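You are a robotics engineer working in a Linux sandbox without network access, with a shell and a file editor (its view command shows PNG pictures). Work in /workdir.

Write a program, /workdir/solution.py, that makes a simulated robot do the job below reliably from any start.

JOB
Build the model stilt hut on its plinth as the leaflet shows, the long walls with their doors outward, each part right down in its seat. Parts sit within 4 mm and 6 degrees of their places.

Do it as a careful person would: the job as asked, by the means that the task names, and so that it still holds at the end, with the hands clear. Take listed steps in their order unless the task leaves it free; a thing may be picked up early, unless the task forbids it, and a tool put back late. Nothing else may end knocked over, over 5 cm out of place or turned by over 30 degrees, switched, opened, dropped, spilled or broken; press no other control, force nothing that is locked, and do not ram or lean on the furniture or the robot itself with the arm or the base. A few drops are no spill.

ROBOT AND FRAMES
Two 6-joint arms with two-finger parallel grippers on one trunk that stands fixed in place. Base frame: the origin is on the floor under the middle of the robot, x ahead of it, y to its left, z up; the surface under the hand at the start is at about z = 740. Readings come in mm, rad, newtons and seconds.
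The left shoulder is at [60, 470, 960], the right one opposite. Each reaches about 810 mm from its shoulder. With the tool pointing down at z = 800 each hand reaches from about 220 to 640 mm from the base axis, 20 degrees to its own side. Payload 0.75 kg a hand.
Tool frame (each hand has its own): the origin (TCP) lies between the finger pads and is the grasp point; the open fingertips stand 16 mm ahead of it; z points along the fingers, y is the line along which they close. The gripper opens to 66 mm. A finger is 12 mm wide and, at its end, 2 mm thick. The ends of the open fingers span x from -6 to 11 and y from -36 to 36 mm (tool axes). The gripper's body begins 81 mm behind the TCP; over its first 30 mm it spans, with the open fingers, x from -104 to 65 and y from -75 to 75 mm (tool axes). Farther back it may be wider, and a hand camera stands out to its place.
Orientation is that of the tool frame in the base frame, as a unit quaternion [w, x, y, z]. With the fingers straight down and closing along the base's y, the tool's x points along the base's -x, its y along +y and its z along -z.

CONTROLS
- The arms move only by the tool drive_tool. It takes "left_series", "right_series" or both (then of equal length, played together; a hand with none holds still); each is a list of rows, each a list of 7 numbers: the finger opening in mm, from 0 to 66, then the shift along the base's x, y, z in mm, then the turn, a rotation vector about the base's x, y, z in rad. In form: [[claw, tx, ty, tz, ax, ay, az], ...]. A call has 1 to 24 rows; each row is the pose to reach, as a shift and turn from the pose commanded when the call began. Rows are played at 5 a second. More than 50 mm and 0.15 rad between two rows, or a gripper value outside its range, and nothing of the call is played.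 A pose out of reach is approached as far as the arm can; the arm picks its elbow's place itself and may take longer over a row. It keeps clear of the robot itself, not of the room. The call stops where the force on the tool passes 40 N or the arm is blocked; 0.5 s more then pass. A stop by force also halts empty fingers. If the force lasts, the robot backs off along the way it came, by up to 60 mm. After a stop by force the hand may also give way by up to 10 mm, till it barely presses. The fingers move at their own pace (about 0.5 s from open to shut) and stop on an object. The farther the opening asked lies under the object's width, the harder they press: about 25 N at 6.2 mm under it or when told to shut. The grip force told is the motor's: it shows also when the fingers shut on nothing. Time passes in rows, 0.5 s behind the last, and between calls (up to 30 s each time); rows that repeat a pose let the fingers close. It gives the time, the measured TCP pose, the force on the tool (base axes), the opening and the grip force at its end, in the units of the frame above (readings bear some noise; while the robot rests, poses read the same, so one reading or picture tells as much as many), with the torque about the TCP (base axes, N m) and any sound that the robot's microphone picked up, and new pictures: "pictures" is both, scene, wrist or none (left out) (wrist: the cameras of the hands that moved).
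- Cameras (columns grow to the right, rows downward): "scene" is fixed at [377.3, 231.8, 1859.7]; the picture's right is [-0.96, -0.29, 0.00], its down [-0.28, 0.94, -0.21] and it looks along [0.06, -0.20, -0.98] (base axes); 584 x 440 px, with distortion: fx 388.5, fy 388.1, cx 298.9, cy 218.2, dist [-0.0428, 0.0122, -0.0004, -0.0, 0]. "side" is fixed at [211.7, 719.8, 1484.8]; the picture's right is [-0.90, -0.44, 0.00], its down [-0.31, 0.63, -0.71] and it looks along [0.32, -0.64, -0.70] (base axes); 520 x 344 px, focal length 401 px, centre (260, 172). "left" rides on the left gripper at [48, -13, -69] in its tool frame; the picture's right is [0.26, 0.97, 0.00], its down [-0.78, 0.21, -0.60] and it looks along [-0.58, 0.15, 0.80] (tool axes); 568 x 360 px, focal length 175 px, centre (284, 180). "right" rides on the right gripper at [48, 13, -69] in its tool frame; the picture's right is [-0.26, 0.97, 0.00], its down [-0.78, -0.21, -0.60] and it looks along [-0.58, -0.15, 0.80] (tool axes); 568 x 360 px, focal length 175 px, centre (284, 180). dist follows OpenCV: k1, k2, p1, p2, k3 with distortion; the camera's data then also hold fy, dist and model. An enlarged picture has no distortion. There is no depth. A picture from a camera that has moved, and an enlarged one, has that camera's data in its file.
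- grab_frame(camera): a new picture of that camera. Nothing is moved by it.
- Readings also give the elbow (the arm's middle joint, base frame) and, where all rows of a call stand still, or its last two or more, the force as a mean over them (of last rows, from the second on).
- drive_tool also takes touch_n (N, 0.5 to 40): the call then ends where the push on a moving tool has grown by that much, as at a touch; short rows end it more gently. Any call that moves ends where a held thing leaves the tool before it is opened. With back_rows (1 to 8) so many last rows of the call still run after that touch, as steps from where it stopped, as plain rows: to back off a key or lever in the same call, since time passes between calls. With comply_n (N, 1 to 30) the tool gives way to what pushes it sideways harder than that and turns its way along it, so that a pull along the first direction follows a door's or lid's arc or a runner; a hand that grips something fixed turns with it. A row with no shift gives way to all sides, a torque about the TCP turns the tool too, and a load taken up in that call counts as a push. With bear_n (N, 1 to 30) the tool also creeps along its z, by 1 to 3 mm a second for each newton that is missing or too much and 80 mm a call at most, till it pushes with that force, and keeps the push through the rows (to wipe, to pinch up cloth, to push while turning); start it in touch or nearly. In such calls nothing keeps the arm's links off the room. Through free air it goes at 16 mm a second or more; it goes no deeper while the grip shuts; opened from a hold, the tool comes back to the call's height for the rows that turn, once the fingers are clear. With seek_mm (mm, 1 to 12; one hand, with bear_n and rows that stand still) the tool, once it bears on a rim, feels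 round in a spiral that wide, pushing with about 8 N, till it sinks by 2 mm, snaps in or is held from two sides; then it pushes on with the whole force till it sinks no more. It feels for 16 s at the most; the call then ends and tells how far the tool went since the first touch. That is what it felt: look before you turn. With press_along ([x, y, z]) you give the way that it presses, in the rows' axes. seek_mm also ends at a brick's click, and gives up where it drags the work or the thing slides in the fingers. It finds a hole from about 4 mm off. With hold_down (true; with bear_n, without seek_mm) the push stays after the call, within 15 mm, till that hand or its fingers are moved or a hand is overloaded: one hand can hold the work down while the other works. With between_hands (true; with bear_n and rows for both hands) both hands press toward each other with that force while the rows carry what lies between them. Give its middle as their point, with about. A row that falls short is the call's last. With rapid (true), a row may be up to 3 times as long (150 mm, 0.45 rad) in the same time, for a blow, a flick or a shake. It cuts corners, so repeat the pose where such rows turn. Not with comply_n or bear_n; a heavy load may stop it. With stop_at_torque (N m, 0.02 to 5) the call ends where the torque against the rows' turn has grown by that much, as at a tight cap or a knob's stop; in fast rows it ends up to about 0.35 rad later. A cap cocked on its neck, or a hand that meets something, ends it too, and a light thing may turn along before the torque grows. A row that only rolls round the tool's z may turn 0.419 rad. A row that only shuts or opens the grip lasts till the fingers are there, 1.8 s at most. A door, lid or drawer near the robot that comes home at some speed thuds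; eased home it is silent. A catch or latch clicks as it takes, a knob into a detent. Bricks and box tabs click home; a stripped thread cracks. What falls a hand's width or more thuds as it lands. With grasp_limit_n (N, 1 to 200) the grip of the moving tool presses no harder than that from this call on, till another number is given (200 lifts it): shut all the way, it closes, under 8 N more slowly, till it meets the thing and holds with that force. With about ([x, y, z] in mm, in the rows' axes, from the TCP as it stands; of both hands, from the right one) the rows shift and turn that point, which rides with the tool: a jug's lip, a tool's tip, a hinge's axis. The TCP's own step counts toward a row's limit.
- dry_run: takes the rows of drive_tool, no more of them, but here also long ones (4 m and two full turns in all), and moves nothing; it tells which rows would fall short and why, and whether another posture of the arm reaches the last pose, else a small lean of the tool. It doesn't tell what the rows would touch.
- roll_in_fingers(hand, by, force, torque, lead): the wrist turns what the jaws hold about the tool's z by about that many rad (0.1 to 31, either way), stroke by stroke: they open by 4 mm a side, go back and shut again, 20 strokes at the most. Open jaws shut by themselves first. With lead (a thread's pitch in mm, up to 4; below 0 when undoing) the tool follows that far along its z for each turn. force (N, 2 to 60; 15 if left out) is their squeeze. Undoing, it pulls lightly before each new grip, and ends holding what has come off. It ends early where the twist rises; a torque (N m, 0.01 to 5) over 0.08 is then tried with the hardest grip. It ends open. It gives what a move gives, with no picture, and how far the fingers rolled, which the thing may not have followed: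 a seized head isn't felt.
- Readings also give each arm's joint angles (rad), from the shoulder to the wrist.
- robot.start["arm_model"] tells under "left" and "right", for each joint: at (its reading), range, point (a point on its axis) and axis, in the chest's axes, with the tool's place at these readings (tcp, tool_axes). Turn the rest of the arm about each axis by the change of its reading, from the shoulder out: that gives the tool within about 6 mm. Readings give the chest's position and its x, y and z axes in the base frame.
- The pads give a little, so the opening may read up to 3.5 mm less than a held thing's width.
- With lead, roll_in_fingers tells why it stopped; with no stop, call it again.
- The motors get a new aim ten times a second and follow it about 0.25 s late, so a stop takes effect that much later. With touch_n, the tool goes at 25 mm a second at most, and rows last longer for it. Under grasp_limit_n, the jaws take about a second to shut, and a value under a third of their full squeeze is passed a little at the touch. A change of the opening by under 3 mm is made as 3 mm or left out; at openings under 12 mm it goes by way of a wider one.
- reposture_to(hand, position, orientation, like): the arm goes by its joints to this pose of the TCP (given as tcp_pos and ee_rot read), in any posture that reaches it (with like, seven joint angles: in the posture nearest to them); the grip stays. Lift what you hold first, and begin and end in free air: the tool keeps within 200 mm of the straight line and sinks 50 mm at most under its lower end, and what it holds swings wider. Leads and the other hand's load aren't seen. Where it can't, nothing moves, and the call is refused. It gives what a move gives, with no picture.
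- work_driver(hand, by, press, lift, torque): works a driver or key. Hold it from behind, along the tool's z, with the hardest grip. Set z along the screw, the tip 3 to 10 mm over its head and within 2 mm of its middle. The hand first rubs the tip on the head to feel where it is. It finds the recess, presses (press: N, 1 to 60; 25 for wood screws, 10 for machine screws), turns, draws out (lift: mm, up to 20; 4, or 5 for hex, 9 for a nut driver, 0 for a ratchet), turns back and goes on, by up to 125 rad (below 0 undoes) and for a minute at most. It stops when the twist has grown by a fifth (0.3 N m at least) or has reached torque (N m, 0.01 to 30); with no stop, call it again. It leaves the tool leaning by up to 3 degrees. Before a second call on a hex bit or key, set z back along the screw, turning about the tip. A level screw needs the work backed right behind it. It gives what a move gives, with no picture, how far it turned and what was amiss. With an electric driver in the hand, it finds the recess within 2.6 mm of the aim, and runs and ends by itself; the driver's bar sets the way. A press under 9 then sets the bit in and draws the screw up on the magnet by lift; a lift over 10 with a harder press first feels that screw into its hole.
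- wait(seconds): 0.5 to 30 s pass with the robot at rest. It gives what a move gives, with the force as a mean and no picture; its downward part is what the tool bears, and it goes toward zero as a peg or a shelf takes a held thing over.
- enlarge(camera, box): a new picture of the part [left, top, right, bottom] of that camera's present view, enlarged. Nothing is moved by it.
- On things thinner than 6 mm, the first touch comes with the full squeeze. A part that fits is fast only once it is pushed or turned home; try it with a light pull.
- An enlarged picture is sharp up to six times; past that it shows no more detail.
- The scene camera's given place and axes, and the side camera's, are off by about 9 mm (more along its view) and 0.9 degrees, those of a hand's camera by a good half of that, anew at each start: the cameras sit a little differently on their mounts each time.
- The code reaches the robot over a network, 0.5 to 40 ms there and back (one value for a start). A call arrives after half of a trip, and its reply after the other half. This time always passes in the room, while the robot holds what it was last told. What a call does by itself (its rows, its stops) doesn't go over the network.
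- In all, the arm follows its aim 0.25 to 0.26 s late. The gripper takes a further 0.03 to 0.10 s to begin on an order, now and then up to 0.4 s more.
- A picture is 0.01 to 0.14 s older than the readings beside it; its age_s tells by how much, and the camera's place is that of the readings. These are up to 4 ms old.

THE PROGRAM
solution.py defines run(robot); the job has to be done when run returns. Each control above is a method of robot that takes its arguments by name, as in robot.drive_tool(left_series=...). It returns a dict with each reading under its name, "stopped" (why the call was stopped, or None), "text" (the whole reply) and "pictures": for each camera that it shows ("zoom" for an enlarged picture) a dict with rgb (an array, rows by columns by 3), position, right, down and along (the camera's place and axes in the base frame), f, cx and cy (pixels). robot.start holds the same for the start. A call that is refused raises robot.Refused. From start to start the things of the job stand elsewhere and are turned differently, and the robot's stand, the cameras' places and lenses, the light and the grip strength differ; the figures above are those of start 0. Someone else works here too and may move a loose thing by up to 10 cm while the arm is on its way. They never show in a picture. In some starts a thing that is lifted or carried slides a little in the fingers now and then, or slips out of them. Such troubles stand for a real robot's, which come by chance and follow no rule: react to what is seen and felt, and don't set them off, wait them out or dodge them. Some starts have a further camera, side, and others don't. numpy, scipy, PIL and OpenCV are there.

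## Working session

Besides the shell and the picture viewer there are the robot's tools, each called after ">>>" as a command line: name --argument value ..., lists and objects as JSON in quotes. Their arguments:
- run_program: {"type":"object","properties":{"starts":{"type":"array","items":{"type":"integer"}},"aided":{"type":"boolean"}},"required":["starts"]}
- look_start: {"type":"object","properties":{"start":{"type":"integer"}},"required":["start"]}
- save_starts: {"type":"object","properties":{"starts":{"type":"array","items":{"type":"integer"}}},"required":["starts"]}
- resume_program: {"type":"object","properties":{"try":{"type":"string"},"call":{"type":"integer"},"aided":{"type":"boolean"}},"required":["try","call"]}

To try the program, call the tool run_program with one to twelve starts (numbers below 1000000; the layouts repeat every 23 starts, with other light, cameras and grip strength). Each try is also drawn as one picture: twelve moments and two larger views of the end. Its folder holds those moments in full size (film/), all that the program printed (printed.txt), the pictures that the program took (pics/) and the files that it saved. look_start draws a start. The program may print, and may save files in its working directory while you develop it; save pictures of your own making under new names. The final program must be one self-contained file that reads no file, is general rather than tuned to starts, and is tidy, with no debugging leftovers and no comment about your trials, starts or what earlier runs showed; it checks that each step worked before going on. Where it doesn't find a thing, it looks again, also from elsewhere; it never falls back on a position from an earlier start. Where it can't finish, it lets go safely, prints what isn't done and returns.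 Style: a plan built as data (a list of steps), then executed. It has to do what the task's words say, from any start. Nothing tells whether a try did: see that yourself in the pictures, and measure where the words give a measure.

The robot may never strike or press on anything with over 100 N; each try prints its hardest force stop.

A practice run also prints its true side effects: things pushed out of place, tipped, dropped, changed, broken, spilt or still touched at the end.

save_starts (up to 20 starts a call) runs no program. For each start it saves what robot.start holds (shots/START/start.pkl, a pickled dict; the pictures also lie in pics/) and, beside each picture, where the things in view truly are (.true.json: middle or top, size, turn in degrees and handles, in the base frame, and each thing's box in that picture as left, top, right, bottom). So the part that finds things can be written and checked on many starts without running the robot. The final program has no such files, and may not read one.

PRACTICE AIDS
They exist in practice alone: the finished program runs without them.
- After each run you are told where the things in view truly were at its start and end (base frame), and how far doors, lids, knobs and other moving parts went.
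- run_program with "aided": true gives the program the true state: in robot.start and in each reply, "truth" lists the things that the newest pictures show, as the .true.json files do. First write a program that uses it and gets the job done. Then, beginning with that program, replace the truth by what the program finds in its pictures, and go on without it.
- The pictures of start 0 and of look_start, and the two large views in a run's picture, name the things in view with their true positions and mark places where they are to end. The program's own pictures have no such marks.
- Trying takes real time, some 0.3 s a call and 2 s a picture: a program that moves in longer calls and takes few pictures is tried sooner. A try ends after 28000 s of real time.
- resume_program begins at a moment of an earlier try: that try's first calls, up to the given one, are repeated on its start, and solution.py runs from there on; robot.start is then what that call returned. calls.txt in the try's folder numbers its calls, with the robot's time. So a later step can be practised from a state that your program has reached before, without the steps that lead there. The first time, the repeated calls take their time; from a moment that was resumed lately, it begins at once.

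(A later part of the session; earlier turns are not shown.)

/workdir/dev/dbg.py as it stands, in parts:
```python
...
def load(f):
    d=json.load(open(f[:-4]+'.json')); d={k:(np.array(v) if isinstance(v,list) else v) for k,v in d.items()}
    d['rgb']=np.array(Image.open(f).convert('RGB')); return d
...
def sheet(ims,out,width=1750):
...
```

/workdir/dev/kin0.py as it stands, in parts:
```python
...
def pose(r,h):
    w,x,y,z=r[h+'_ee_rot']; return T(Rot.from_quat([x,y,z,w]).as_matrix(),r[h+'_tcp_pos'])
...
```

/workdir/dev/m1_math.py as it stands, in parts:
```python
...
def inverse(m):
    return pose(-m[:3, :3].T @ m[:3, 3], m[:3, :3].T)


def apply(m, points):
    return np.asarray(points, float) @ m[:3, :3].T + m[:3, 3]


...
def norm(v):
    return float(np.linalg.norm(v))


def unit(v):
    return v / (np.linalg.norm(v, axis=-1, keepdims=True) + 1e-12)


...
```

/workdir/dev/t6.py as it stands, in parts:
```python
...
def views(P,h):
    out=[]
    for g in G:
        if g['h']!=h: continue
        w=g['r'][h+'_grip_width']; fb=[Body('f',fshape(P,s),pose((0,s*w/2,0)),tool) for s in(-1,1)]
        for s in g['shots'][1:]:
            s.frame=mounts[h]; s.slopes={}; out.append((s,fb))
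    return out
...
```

```bash
cd /workdir; cat > dev/t7.py <<'E'
from dbg import *
from scipy.optimize import least_squares
nom={'left':np.array([[.2565,-.7756,-.5768,47.70],[.9666,.2056,.1533,-12.80],[0,-.5968,.8024,-68.70],[0,0,0,1]]),'right':np.array([[-.2560,-.7757,-.577,47.85],[.9667,-.2052,-.1528,12.75],[0,-.5968,.8024,-69.96],[0,0,0,1]])}
for h in nom: nom[h][:3,:3]=Rotation.from_matrix(nom[h][:3,:3]).as_matrix()
data=[]
for d in sorted(glob.glob('runs/007_*')):
    V=pickle.load(open(d+'/views.pkl','rb'))
    for h in nom:
        L=[]
        for v in V:
            if v['name']=='finger' and v['h']==h and v['r'][h+'_grip_width']>10:
                p=v['pics'][1]; g=cv2.GaussianBlur(p['rgb'].astype(np.float32),(0,0),.6)[...,0]
                m=(g<105).astype(np.uint8); m=cv2.morphologyEx(m,cv2.MORPH_OPEN,np.ones((3,3)))
                n,lab,st,_=cv2.connectedComponentsWithStats(m)
                for i in range(1,n):
                    if st[i,4]<4000: continue
                    c=max(cv2.findContours((lab==i).astype(np.uint8),cv2.RETR_EXTERNAL,cv2.CHAIN_APPROX_NONE)[0],key=len)[:,0].astype(float)
                    top=c[np.argmin(c[:,1]+.5*abs(c[:,0]-284))]
                    c=c[(np.linalg.norm(c-top,axis=1)<135)&(c[:,0]>2)&(c[:,0]<565)&(c[:,1]<357)&(c[:,1]>2)]
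                    sg=1 if c[:,0].mean()>284 else -1
                    L.append((sg,v['r'][h+'_grip_width'],(c[::3]+.5-[p['cx'],p['cy']])/p['f'],p,c))
        data.append((h,L))
keys=dict(x0=-4.5,x1=4.5,y=0,t=1.5,X0=-18,X1=18,Y=1.5,T=20,o0=-14,o1=14,Y1=1.5)
def pts(P,sg,g):
    x0,x1,y,t,X0,X1,Y,T,o0,o1,Y1=P
    a=np.array([(x0,y,16),(x1,y,16),(x0,t,16),(x1,t,16),(X0,Y,-34),(X1,Y1,-34),(o0,T,-34),(o1,T,-34)]); a[:,1]=sg*(a[:,1]+g/2); return a
def hull(P,sg,g,M):
    q=apply(inverse(M),pts(P,sg,g)); q=q[:,:2]/q[:,2:]
    return q[cv2.convexHull(q.astype(np.float32),returnPoints=False)[:,0]]
def res(x):
    P=x[:11]; out=[]
    for i,(h,L) in enumerate(data):
        tw=x[11+6*i:][:6]; M=pose(nom[h][:3,3]+tw[:3],nom[h][:3,:3]@rot(tw[3:]/100))
        for sg,g,c,_,_ in L:
            q=hull(P,sg,g,M); e=unit(np.roll(q,-1,0)-q); n=np.c_[e[:,1],-e[:,0]]
            out.append(((c[:,None]-q)*n).sum(2).max(1)*437+.5)
        out+= [tw[:3]/3*2,tw[3:]/.55*2]
    return np.concatenate(out+[(P-list(keys.values()))*.3])
x=np.r_[list(keys.values()),np.zeros(6*len(data))]
for fs in (15,4,1): x=least_squares(res,x,loss='cauchy' if fs<10 else 'soft_l1',f_scale=fs,max_nfev=14).x
print({k:round(float(v),2) for k,v in zip(keys,x)}); print(np.median(abs(res(x)))); print(x[11:].reshape(-1,6).round(2))
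ims=[]
for i in (0,3,4):
    h,L=data[i]; tw=x[11+6*i:][:6]; M=pose(nom[h][:3,3]+tw[:3],nom[h][:3,:3]@rot(tw[3:]/100)); D={}
    for sg,g,c,p,cc in L:
        im=D.setdefault(g,p['rgb'].copy()); q=hull(x[:11],sg,g,M)*p['f']+[p['cx'],p['cy']]-.5
        cv2.polylines(im,[np.round(q*8).astype(np.int32)],True,(255,0,0),1,cv2.LINE_AA,3)
    ims+=list(D.values())
sheet(ims,'v/a.png')
E
time python3 dev/t7.py
```

```text
{'x0': -14.65, 'x1': 7.84, 'y': 1.41, 't': 0.11, 'X0': 5.06, 'X1': 17.04, 'Y': 5.43, 'T': 22.46, 'o0': -4.67, 'o1': 18.43, 'Y1': 2.32}
6.244994265382479
[[-7.980e+00  1.950e+00  1.134e+01 -6.380e+00 -1.026e+01  2.678e+01]
 [ 4.050e+00 -8.000e-01  7.940e+00  4.000e-01 -5.500e-01  4.000e-01]
 [-2.472e+01  9.970e+00  2.940e+00  1.470e+00 -1.174e+01 -6.740e+00]
 [-1.063e+01 -3.900e+00  4.920e+00 -9.600e-01 -2.800e-01  6.900e-01]
 [-7.900e-01 -1.280e+00 -1.630e+00  1.700e-01 -1.570e+00 -1.460e+00]
 [-8.910e+00 -1.950e+00  8.590e+00  6.500e-01  7.700e-01 -2.000e-02]
 [ 7.550e+00  2.300e-01 -6.350e+00 -1.764e+01 -6.000e-01  2.310e+01]
 [-3.900e+00 -3.570e+00  8.670e+00  1.030e+00  6.000e-02 -1.000e-02]
 [-1.244e+01 -8.370e+00 -3.282e+01  1.310e+01  1.491e+01  2.560e+00]
 [ 6.600e-01  4.640e+00 -2.700e-01 -4.200e-01 -4.500e-01  1.000e-02]
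 [ 5.590e+00  1.630e+00 -5.700e+00 -1.510e+01 -1.089e+01  2.424e+01]
 [ 2.241e+01  2.059e+01 -2.599e+01 -8.510e+00 -1.438e+01 -7.430e+00]]
real	0m11.969s
user	0m15.592s
sys	0m0.192s
```

View /workdir/v/a.png

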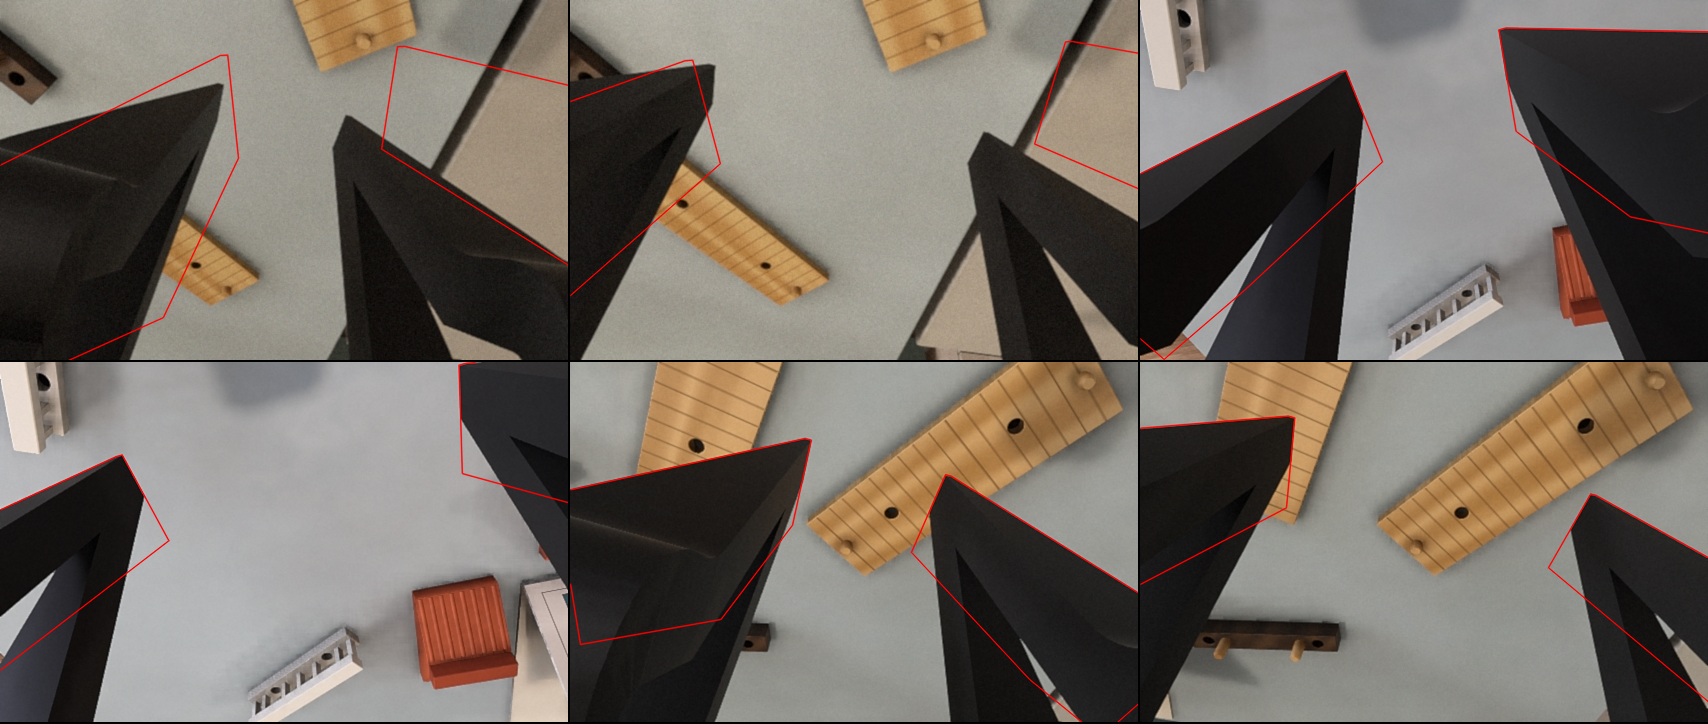

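```bash
cd /workdir; python3 - <<'E'
s=open('dev/t7.py').read()
s=s.replace("m=(g<105)","m=(g<80)").replace("if st[i,4]<4000: continue","if st[i,4]<8000 or st[i,1]+st[i,3]<355 or st[i,1]<5: continue")
s=s.replace("top=c[np.argmin(c[:,1]+.5*abs(c[:,0]-284))]","sg=1 if c[:,0].mean()>284 else -1; top=c[np.argmin(c[:,1]+.5*sg*c[:,0])]").replace("<135)","<120)")
s=s.replace("                    sg=1 if c[:,0].mean()>284 else -1\n","""                    q=apply(inverse(nom[h]),[4.5,sg*v['r'][h+'_grip_width']/2,16]); q=q[:2]/q[2]*p['f']+[p['cx'],p['cy']]
                    if norm(q-top)>45 or cv2.contourArea(c.astype(np.float32))<.9*cv2.contourArea(cv2.convexHull(c.astype(np.float32))): continue
""")
s=s.replace("X0=-18,X1=18,Y=1.5,T=20,o0=-14,o1=14,Y1=1.5","X0=-18,X1=18,Y=2,T=23,o0=-16,o1=16,Y1=2")
s=s.replace("for fs in (15,4,1): x=least_squares(res,x,loss='cauchy' if fs<10 else 'soft_l1',f_scale=fs,max_nfev=14).x","""print([len(L) for h,L in data])
x[11:]=least_squares(lambda y:res(np.r_[x[:11],y]),x[11:],loss='soft_l1',f_scale=3,max_nfev=10).x
for fs in (3,1): x=least_squares(res,x,loss='soft_l1',f_scale=fs,max_nfev=25).x""").replace("tw[:3]/3*2,tw[3:]/.55*2","tw[:3]/3*3,tw[3:]/.55*3").replace("(P-list(keys.values()))*.3","(P-list(keys.values()))*1")
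s=s.replace("from dbg import *","from dbg import *\nnp.set_printoptions(suppress=True)")
open('dev/t7.py','w').write(s)
E
time python3 dev/t7.py
```

```text
[1, 2, 1, 0, 4, 3, 2, 3, 2, 4, 3, 3]
{'x0': -2.61, 'x1': 7.34, 'y': 0.19, 't': 1.74, 'X0': -19.47, 'X1': 18.03, 'Y': 4.74, 'T': 23.63, 'o0': -16.0, 'o1': 17.64, 'Y1': 2.51}
0.2703444969194274
[[ 0.68  0.25 -0.41 -0.14  0.   -0.1 ]
 [ 3.89 -1.05  8.56  0.1  -0.05  0.43]
 [-3.09 -0.37 -1.41 -0.67 -0.04 -0.04]
 [-0.    0.    0.    0.   -0.    0.  ]
 [-1.19 -2.04 -1.57  0.07 -0.86 -1.31]
 [-9.13 -1.12  8.91  0.13 -0.02 -0.09]
 [ 1.16  3.89 -2.18  0.37  0.11 -0.13]
 [-3.89 -3.37  8.53  0.62 -0.   -0.09]
 [-8.77  3.11  8.21 -0.06  0.   -0.26]
 [ 0.66  4.46 -0.11 -0.7  -0.17 -0.12]
 [-1.32 -3.72 -1.72  0.01 -1.11  0.47]
 [ 3.95  4.94  5.2   0.02  0.09  0.92]]
real	0m7.426s
user	0m11.446s
sys	0m0.124s
```

View /workdir/v/a.png

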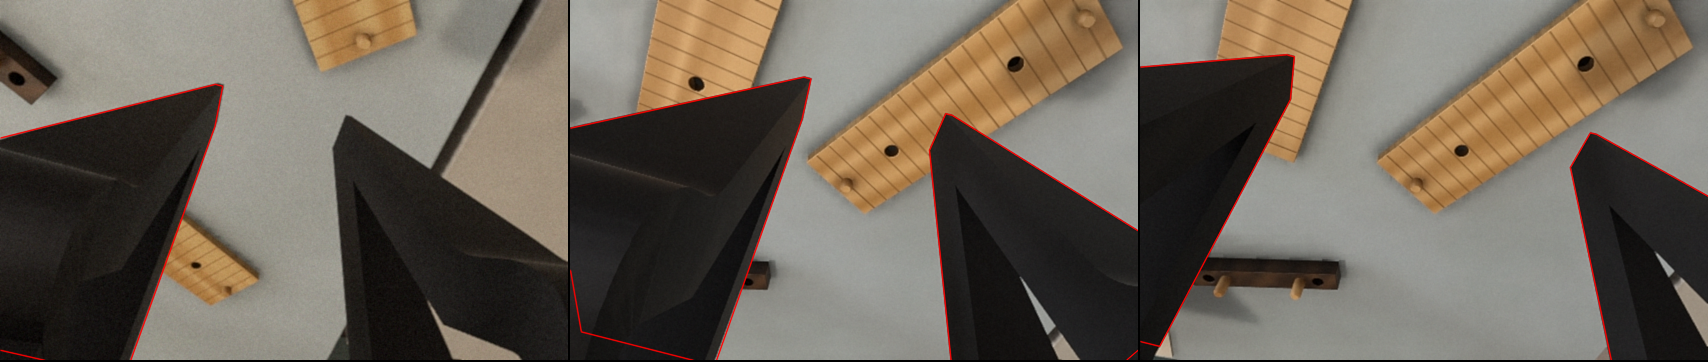

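```bash
cd /workdir; ls; ls dev runs; cat dev/m1_math.py
```

```text
dev
mont.py
pics
runs
shots
solution.py
start0
stats.py
v
dev:
__pycache__
dbg.py
geo.py
kin0.py
m1_math.py
m2_solid.py
m4_vision.py
t1.py
t2.py
t3.py
t4.py
t5.py
t6.py
t7.py

runs:
003_start0
004_start0
005_start0
006_start0
007_start12
007_start14
007_start16
007_start19
007_start2
007_start8
008_start16
import itertools
import math

import cv2
import numpy as np
from scipy.spatial.transform import Rotation

# ---------------------------------------------------------------- poses

UP = np.array([0.0, 0.0, 1.0])
DEG = math.pi / 180


def rot(vector):
    return cv2.Rodrigues(np.asarray(vector, float))[0]


def rot_y(angle):
    c, s = math.cos(angle), math.sin(angle)
    return np.array([[c, 0, s], [0, 1.0, 0], [-s, 0, c]])


def rot_z(angle):
    c, s = math.cos(angle), math.sin(angle)
    return np.array([[c, -s, 0], [s, c, 0], [0, 0, 1.0]])


def rot_vector(matrix):
    return Rotation.from_matrix(matrix).as_rotvec()


def pose(position=(0, 0, 0), rotation=np.eye(3)):
    m = np.eye(4)
    m[:3, :3], m[:3, 3] = rotation, position
    return m


def upright(x, y, z, yaw=0.0):
    return pose((x, y, z), rot_z(yaw))


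def inverse(m):
    return pose(-m[:3, :3].T @ m[:3, 3], m[:3, :3].T)


def apply(m, points):
    return np.asarray(points, float) @ m[:3, :3].T + m[:3, 3]


def shifted(m, shift):
    return pose(m[:3, 3] + shift, m[:3, :3])


def nudge(twist):
    return pose(twist[:3], rot(twist[3:]))


def twist_between(a, b):
    """The twist, in a's own axes, that takes pose a to pose b."""
    d = inverse(a) @ b
    return np.r_[d[:3, 3], rot_vector(d[:3, :3])]


def gap_between(a, b):
    """The shift and turn, in base axes, that take pose a to pose b."""
    return np.r_[b[:3, 3] - a[:3, 3], rot_vector(b[:3, :3] @ a[:3, :3].T)]


def blend(a, b, share):
    gap = gap_between(a, b) * share
    return pose(a[:3, 3] + gap[:3], rot(gap[3:]) @ a[:3, :3])


def yaw_of(m):
    return math.atan2(m[1, 0] - m[0, 1], m[0, 0] + m[1, 1])


def lean_of(m):
    return math.acos(min(1.0, max(-1.0, m[2, 2])))


def wrap(angle):
    return (angle + math.pi) % (2 * math.pi) - math.pi


def norm(v):
    return float(np.linalg.norm(v))


def unit(v):
    return v / (np.linalg.norm(v, axis=-1, keepdims=True) + 1e-12)


def spread(shift, turn, rise=None, lean=None):
    """Covariance of a pose: sideways mm, degrees about z, mm along z, degrees of lean."""
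    rise = shift if rise is None else rise
    lean = turn if lean is None else lean
    return np.diag(np.square([shift, shift, rise, lean * DEG, lean * DEG, turn * DEG]))


class Frame:
    """A pose that rides on another."""

    def __init__(self, local, parent=None):
        self.local, self.parent = local, parent

    @property
    def world(self):
        return self.local if self.parent is None else self.parent.world @ self.local

    def rides_on(self, other):
        return self is other or (self.parent is not None and self.parent.rides_on(other))

    def attach(self, parent):
        world = self.world
        self.parent = parent
        self.local = world if parent is None else inverse(parent.world) @ world
```

```bash
cd /workdir; cat dev/m2_solid.py; cat dev/m4_vision.py
```

```text
from m1_math import *
# ---------------------------------------------------------------- shapes

COLOURS = dict(
    table=(165, 172, 176), sand=(205, 180, 120), water=(110, 165, 180), peg=(195, 140, 85),
    dark=(68, 50, 42), deck=(200, 150, 92), rack=(175, 122, 78), wall=(112, 74, 58),
    rib=(150, 105, 62), white=(215, 205, 195), red=(160, 65, 50), blue=(60, 105, 150),
    green=(55, 120, 65), pane=(62, 72, 88), frame=(150, 45, 45), hole=(40, 28, 18), black=(30, 29, 30))
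MATERIALS = list(COLOURS)
UNKNOWN = -1


class Solid:
    """A convex body skinned over rings of corners; of a round one only the outline shows."""

    def __init__(self, rings, material, round_=False, paint=False, drawn=True):
        rings = np.asarray(rings, float)
        k, n = rings.shape[:2]
        self.corners = rings.reshape(-1, 3)
        self.material, self.paint, self.round = MATERIALS.index(material), paint, round_
        self.middle = self.corners.mean(0)
        self.radius = np.linalg.norm(self.corners - self.middle, axis=1).max()
        after = np.roll(rings, -1, axis=1)
        sides = np.cross(after[1:] - rings[:-1], rings[1:] - after[:-1]).reshape(-1, 3)
        caps = [np.cross(rings[i], after[i]).sum(0) for i in (0, -1)]
        anchors = np.vstack([(rings[1:] + rings[:-1] + after[1:] + after[:-1]).reshape(-1, 3) / 4,
                             rings[0].mean(0), rings[-1].mean(0)])
        normals = unit(np.vstack([sides, caps]))
        self.normals = normals * np.sign(((anchors - self.middle) * normals).sum(1))[:, None]
        self.offsets = (self.normals * anchors).sum(1)
        bottom, top, edges = (k - 1) * n, (k - 1) * n + 1, []
        for i, j in itertools.product(range(k), range(n)):
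            below = bottom if i == 0 else (i - 1) * n + j
            above = top if i == k - 1 else i * n + j
            if not paint:
                edges.append((rings[i, j], after[i, j], below, above, round_ and 0 < i < k - 1))
                if i < k - 1:
                    edges.append((rings[i, j], rings[i + 1, j], i * n + (j - 1) % n, above, round_))
            elif i == k - 1:
                edges.append((rings[i, j], after[i, j], top, top, False))
        self.edges = [(a, b, self.normals[f], self.normals[g], soft) for a, b, f, g, soft in edges if drawn]


def ring(outline, z):
    return [(x, y, z) for x, y in outline]


def rectangle(x0, x1, y0, y1):
    return [(x0, y0), (x1, y0), (x1, y1), (x0, y1)]


def circle(x, y, diameter, sides=20):
    angles = np.arange(sides) * 2 * math.pi / sides
    radius = diameter / (1 + math.cos(math.pi / sides))
    return np.c_[x + radius * np.cos(angles), y + radius * np.sin(angles)]


def box(x0, x1, y0, y1, z0, z1, material, **kind):
    outline = rectangle(x0, x1, y0, y1)
    return Solid([ring(outline, z0), ring(outline, z1)], material, **kind)


def turned(x, y, profile, material):
    return Solid([ring(circle(x, y, d), z) for z, d in profile], material, round_=True)


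def patch(outline, z, material):
    return Solid([ring(outline, z - 0.02), ring(outline, z + 0.03)], material, paint=True)


def panel(axis, at, a0, a1, z0, z1, material, layer=1):
    """A painted rectangle on the upright face that lies at this x (axis 0) or y (axis 1)."""
    rings = [[(d, a, z) if axis == 0 else (a, d, z) for a, z in rectangle(a0, a1, z0, z1)]
             for d in (at, at + math.copysign(0.03 * layer, at))]
    return Solid(rings, material, paint=True)


class Shape:
    """Solids together, with their edges cut into short pieces."""

    def __init__(self, solids):
        self.solids = solids
        corners = np.vstack([s.corners for s in solids])
        self.low, self.high = corners.min(0), corners.max(0)
        self.middle = (self.low + self.high) / 2
        self.radius = norm(self.high - self.low) / 2
        self.corners = corners
        edges = [(i, *e) for i, s in enumerate(solids) for e in s.edges]
        self.drawn = bool(edges)
        if edges:
            owner, self.first, self.last, left, right, soft = (np.array(c) for c in zip(*edges))
            cuts = np.ceil(np.linalg.norm(self.last - self.first, axis=1) / 8 + 1e-6).astype(int)
            self.edge = np.repeat(np.arange(len(edges)), cuts)
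            self.share = np.concatenate([np.arange(c) / c for c in cuts])
            self.step = ((self.last - self.first) / cuts[:, None])[self.edge]
            self.start = self.first[self.edge] + self.share[:, None] * (self.last - self.first)[self.edge]
            self.owner, self.left, self.right, self.soft = (a[self.edge] for a in (owner, left, right, soft))


class Body(Frame):
    def __init__(self, name, shape, local, parent=None):
        super().__init__(local, parent)
        self.name, self.shape = name, shape
from m2_solid import *
# ---------------------------------------------------------------- fitting shapes to pictures

DARK_LEVEL = 20.0
PALETTE = np.array(list(COLOURS.values()), float)


class Shot:
    """A picture without distortion and the frame of the camera that took it."""

    def __init__(self, picture, frame):
        self.frame, self.rgb = frame, picture["rgb"]
        self.f, self.centre = picture["f"], np.array([picture["cx"], picture["cy"]]) - 0.5
        self.size = np.array(self.rgb.shape[1::-1])
        self.slopes = {}

    def pixels(self, points):
        """Pixels of points given in the camera's own axes."""
        return self.centre + self.f * points[..., :2] / np.maximum(points[..., 2:], 1e-3)

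    def project(self, points):
        return self.pixels(apply(inverse(self.frame.world), points))

    def rays(self, pixels):
        return np.c_[(pixels - self.centre) / self.f, np.ones(len(pixels))]

    def on_level(self, pixels, z):
        camera = self.frame.world
        rays = self.rays(np.atleast_2d(pixels)) @ camera[:3, :3].T
        return camera[:3, 3] + rays * ((z - camera[2, 3]) / rays[:, 2])[:, None]

    def holds(self, pixels, margin=0.0):
        return ((pixels >= margin) & (pixels <= self.size - 1 - margin)).all(-1)

    def slope(self, blur):
        """The change of tone along the columns and along the rows, and the brightness."""
        if blur not in self.slopes:
            soft = cv2.GaussianBlur(self.rgb.astype(np.float32), (0, 0), blur) + DARK_LEVEL
            gain = (1.2 + 2.0 * blur) / 8
            self.slopes[blur] = [cv2.Sobel(soft, -1, dx, 1 - dx, scale=gain) / soft for dx in (1, 0)]
            self.slopes[blur].append(cv2.cvtColor(soft, cv2.COLOR_RGB2GRAY))
        return self.slopes[blur]


def look_up(image, pixels):
    grid = pixels.astype(np.float32)
    return cv2.remap(image, grid[..., 0], grid[..., 1], cv2.INTER_LINEAR, borderMode=cv2.BORDER_CONSTANT)


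class Hits:
    """What the rays through some pixels meet first."""

    def __init__(self, shot, bodies, pixels):
        count, camera = len(pixels), shot.frame.world
        rays = shot.rays(pixels)
        heading = unit(rays)
        self.depth, self.normal = np.full(count, np.inf), np.zeros((count, 3))
        self.body, self.solid, self.material = (np.full(count, UNKNOWN) for _ in range(3))
        self.round, self.drawn = np.zeros(count, bool), np.ones(count, bool)
        for b, body in enumerate(bodies):
            world = body.world
            eye = inverse(world) @ camera
            near = self.toward(heading @ eye[:3, :3].T, eye[:3, 3], body.shape)
            if not len(near):
                continue
            local = rays[near] @ eye[:3, :3].T
            local_heading = unit(local)
            for s, solid in enumerate(body.shape.solids):
                some = self.toward(local_heading, eye[:3, 3], solid)
                if not len(some):
                    continue
                rate = local[some] @ solid.normals.T
                at = (solid.offsets - solid.normals @ eye[:3, 3]) / np.where(abs(rate) < 1e-12, 1e-12, rate)
                entries = np.where(rate < 0, at, -np.inf)
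                face, entry = entries.argmax(1), entries.max(1)
                hit = (entry > 0) & (entry < np.where(rate >= 0, at, np.inf).min(1)) & (entry < self.depth[near[some]])
                rows = near[some[hit]]
                self.depth[rows], self.body[rows], self.solid[rows] = entry[hit], b, s
                self.material[rows], self.round[rows], self.drawn[rows] = solid.material, solid.round, bool(solid.edges)
                self.normal[rows] = solid.normals[face[hit]] @ world[:3, :3].T
        light = 0.68 + 0.32 * self.normal[:, 2]
        self.tone = np.log(PALETTE[self.material] * light[:, None] + DARK_LEVEL)

    @staticmethod
    def toward(heading, eye, thing):
        way = thing.middle - eye
        clear = way @ way - thing.radius ** 2
        return np.flatnonzero(heading @ way > math.sqrt(clear)) if clear > 0 else np.arange(len(heading))


class Outline:
    """Points on the visible edges of some bodies, with the change of tone expected across each."""

    def __init__(self, shot, bodies, others=(), spacing=4.0):
        self.shot, self.bodies = shot, list(bodies)
        camera = shot.frame.world
        columns = [self.sample(b, body, camera, spacing) for b, body in enumerate(self.bodies) if body.shape.drawn]
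        body, solid, piece, along, local, seen, across = (np.concatenate(c) for c in zip(*columns))
        pixel, count = shot.pixels(seen), len(body)
        hits = Hits(shot, self.bodies + [o for o in others if o not in self.bodies],
                    np.vstack([pixel - 1.5 * across, pixel + 1.5 * across]))
        a, b = slice(0, count), slice(count, None)
        slack = 0.6 + 8 * seen[:, 2] / shot.f
        own = [(hits.body[i] == body) & (hits.solid[i] == solid) for i in (a, b)]
        hidden = [~mine & (hits.depth[i] < seen[:, 2] - slack) for mine, i in zip(own, (a, b))]
        alike = hits.material[a] == hits.material[b]
        flush = ((hits.normal[a] * hits.normal[b]).sum(1) > 0.9) & alike
        keep = (own[0] | own[1]) & ~hidden[0] & ~hidden[1] & ~flush & hits.drawn[a] & hits.drawn[b]
        known = (hits.material[a] != UNKNOWN) & (hits.material[b] != UNKNOWN)
        change = hits.tone[b] - hits.tone[a]
        colour = np.log(PALETTE[hits.material[b]] / PALETTE[hits.material[a]])
        contrast = np.maximum(3 * np.linalg.norm(colour - colour.mean(1, keepdims=True), axis=1),
                              np.minimum(np.linalg.norm(change, axis=1), np.linalg.norm(colour, axis=1)))
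        signed = known & ~alike & (contrast > 0.7)
        self.body, self.piece, self.along, self.local = body[keep], piece[keep], along[keep], local[keep]
        self.seen, self.pixel, self.across = seen[keep], pixel[keep], across[keep]
        self.change, self.signed = change[keep], signed[keep]
        self.weight = np.where(signed, 1.0, np.where(alike, 0.4, 0.6))[keep]

    def sample(self, index, body, camera, spacing):
        shape, shot = body.shape, self.shot
        view = inverse(camera) @ body.world
        way = inverse(view)[:3, 3] - shape.start
        left, right = (way * shape.left).sum(1) > 0, (way * shape.right).sum(1) > 0
        pieces = np.flatnonzero(np.where(shape.soft, left != right, left | right))
        first, last = apply(view, shape.start[pieces]), apply(view, shape.start[pieces] + shape.step[pieces])
        p, q = shot.pixels(first), shot.pixels(last)
        inside = (first[:, 2] > 8) & (last[:, 2] > 8) & (shot.holds(p) | shot.holds(q))
        pieces, run = pieces[inside], (q - p)[inside]
        length = np.linalg.norm(run, axis=1)
        ends = np.cumsum(length)
        marks = np.arange(spacing / 2, ends[-1] if len(ends) else 0, spacing)
        which = np.searchsorted(ends, marks)
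        along = 1 - (ends[which] - marks) / length[which]
        piece = pieces[which]
        local = shape.start[piece] + along[:, None] * shape.step[piece]
        seen = apply(view, local)
        across = unit(run[which])[:, ::-1] * (1, -1)
        keep = shot.holds(shot.pixels(seen), 3)
        return [c[keep] for c in (np.full(len(piece), index), shape.owner[piece], piece, along, local, seen, across)]

    def motion(self, free):
        """How each point moves in the picture with the twists of the free frames: points x 2 x twists."""
        camera, count = self.shot.frame.world, len(self.body)
        x, y, z = self.seen.T
        lens = self.shot.f / z[:, None, None] * np.stack([np.c_[np.ones(count), np.zeros(count), -x / z],
                                                          np.c_[np.zeros(count), np.ones(count), -y / z]], 1)
        out = np.zeros((count, 2, 6 * len(free)))
        for i, frame in enumerate(free):
            sign = np.array([int(b.rides_on(frame)) - int(self.shot.frame.rides_on(frame)) for b in self.bodies])
            rows = np.flatnonzero(sign[self.body])
            if len(rows):
                view = inverse(frame.world) @ camera
                shift = sign[self.body[rows], None, None] * lens[rows] @ view[:3, :3].T
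                out[rows, :, 6 * i:6 * i + 3] = shift
                out[rows, :, 6 * i + 3:6 * i + 6] = np.cross(apply(view, self.seen[rows])[:, None], shift)
        return out

    def response(self, pixels, blur, rows=slice(None)):
        """How much the picture at these pixels (points x tries x 2) looks like each point's edge."""
        by_column, by_row, _ = self.shot.slope(blur)
        across = self.across[rows, None].astype(np.float32)
        step = look_up(by_column, pixels), look_up(by_row, pixels)
        change = step[0] * across[..., :1] + step[1] * across[..., 1:]
        askew = step[0] * across[..., 1:] - step[1] * across[..., :1]
        size2 = np.einsum("ijk,ijk->ij", change, change) + 1e-9
        size = np.sqrt(size2) * (size2 / (size2 + np.einsum("ijk,ijk->ij", askew, askew))) ** 2
        stress = lambda c: c - 0.6 * c.mean(-1, keepdims=True)
        stressed = stress(change)
        match = np.einsum("ijk,ik->ij", stressed, unit(stress(self.change[rows])).astype(np.float32))
        match /= np.sqrt(np.einsum("ijk,ijk->ij", stressed, stressed)) + 1e-9
        return size * np.where(self.signed[rows, None], np.clip(0.35 + 0.75 * match, 0, 1) ** 2, 1.0)

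    def find_edges(self, reach):
        """Notes the likeliest edges across each point, within reach pixels."""
        offsets = np.arange(-reach - 1, reach + 2, dtype=float)
        self.offset, self.strength = np.zeros((len(self.body), 3)), np.zeros((len(self.body), 3))
        if not len(self.body):
            return
        pixels = self.pixel[:, None] + offsets[:, None] * self.across[:, None]
        relative = self.response(pixels, 0.9)
        step = relative * look_up(self.shot.slope(0.9)[2], pixels)
        before, at, after = step[:, :-2], step[:, 1:-1], step[:, 2:]
        peaks = np.where((at > before) & (at >= after), relative[:, 1:-1], 0)
        best = np.argsort(-peaks, axis=1)[:, :3]
        before, at, after, peaks = (np.take_along_axis(v, best, 1) for v in (before, at, after, peaks))
        between = 0.5 * (after - before) / (2 * at - before - after + 1e-9)
        self.offset = offsets[1:-1][best] + np.clip(between, -0.5, 0.5)
        self.strength = saturate(peaks) * np.sqrt(peaks / (peaks[:, :1] + 1e-9))


def saturate(response):
    return response ** 2 / (response ** 2 + 0.1 ** 2)


class Fit:
    """Moves the free frames (frame: covariance of its present pose) till the bodies' edges lie on the pictures'."""

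    NOISE = 2.5

    def __init__(self, views, free, others=(), spacing=4.0):
        self.views, self.others, self.spacing = views, list(others), spacing
        self.free = list(free)
        self.origin = [f.local.copy() for f in self.free]
        self.prior = np.zeros((6 * len(free),) * 2)
        for i, frame in enumerate(self.free):
            self.prior[6 * i:6 * i + 6, 6 * i:6 * i + 6] = np.linalg.inv(free[frame])
        self.information, self.outlines = self.prior, []

    def moved(self):
        return np.concatenate([twist_between(o, f.local) for o, f in zip(self.origin, self.free)] + [[]])

    def move(self, twists):
        for frame, twist in zip(self.free, twists.reshape(-1, 6)):
            frame.local = frame.local @ nudge(twist)

    def trace(self, spacing):
        outlines = [Outline(shot, bodies, self.others, spacing) for shot, bodies in self.views]
        return [o for o in outlines if len(o.body)]

    def search(self, blurs=(6.0, 3.0), tries=700, points=260):
        """Tries many poses drawn from the prior, drawing nearer to the best ones."""
        random = np.random.default_rng(0)
        outlines = self.trace(2 * self.spacing)
        total = sum(len(o.body) for o in outlines)
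        if total < 10:
            return self
        rows = [np.flatnonzero(random.random(len(o.body)) < points * o.weight / (0.7 * total)) for o in outlines]
        sets = [(o, r, o.motion(self.free)[r]) for o, r in zip(outlines, rows) if len(r)]
        root, moved = np.linalg.cholesky(np.linalg.inv(self.prior)), self.moved()
        mean, cover = np.linalg.solve(root, moved), np.eye(len(root))
        for blur in np.repeat(blurs, 3):
            draws = random.multivariate_normal(mean, cover, tries, method="cholesky")
            draws[0] = mean
            twists = draws @ root.T - moved
            score = -0.002 * points * np.square(draws).sum(1)
            for o, r, motion in sets:
                pixels = o.pixel[r, None] + (motion @ twists.T).transpose(0, 2, 1)
                response = o.response(pixels, float(blur), r)
                score += o.weight[r] @ (response / (response + 0.25))
            best = draws[np.argsort(-score)[:tries // 20]]
            mean, cover = best[:tries // 100].mean(0), 0.85 * np.cov(best.T) + 0.15 * cover
        self.move(root @ mean - moved)
        return self

    def settle(self, reaches=(10, 4)):
        """Pulls the edges onto the nearest like edges of the pictures, ever more choosily."""
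        for reach in reaches:
            self.outlines = self.trace(self.spacing)
            if not self.outlines:
                break
            for o in self.outlines:
                o.find_edges(reach)
            slope = np.vstack([np.einsum("ij,ijk->ik", o.across, o.motion(self.free)) for o in self.outlines])
            offset, strength, weight = (np.concatenate([getattr(o, a) for o in self.outlines])
                                        for a in ("offset", "strength", "weight"))
            moved, twists = self.moved(), np.zeros(slope.shape[1])
            for width in np.geomspace(max(reach / 2, 1.0), max(reach / 8, 0.9), 9):
                error = offset - (slope @ twists)[:, None]
                belief = strength * np.exp(-0.5 * (error / width) ** 2)
                belief *= (weight / (belief.sum(1) + 0.15) / self.NOISE ** 2)[:, None]
                self.information = self.prior + slope.T @ (slope * belief.sum(1)[:, None])
                twists = np.linalg.solve(self.information, slope.T @ (belief * offset).sum(1) - self.prior @ moved)
            self.move(twists)
            error = offset - (slope @ twists)[:, None]
            found = np.minimum(1, 1.25 * (strength * np.exp(-0.5 * (error / 1.3) ** 2)).max(1))
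            for o, part in zip(self.outlines, np.split(found, np.cumsum([len(o.body) for o in self.outlines]))):
                o.found = part
        return self

    def support(self, *bodies):
        """The share of these bodies' edges that the pictures show, and the number of points behind it."""
        found = total = 0.0
        for o in self.outlines:
            weight = o.weight ** 2 * np.array([b in bodies for b in o.bodies])[o.body]
            found, total = found + weight @ o.found, total + weight.sum()
        return found / (total + 1e-9), total

    def covariance(self, frame):
        i = 6 * self.free.index(frame)
        return np.linalg.inv(self.information)[i:i + 6, i:i + 6]
```

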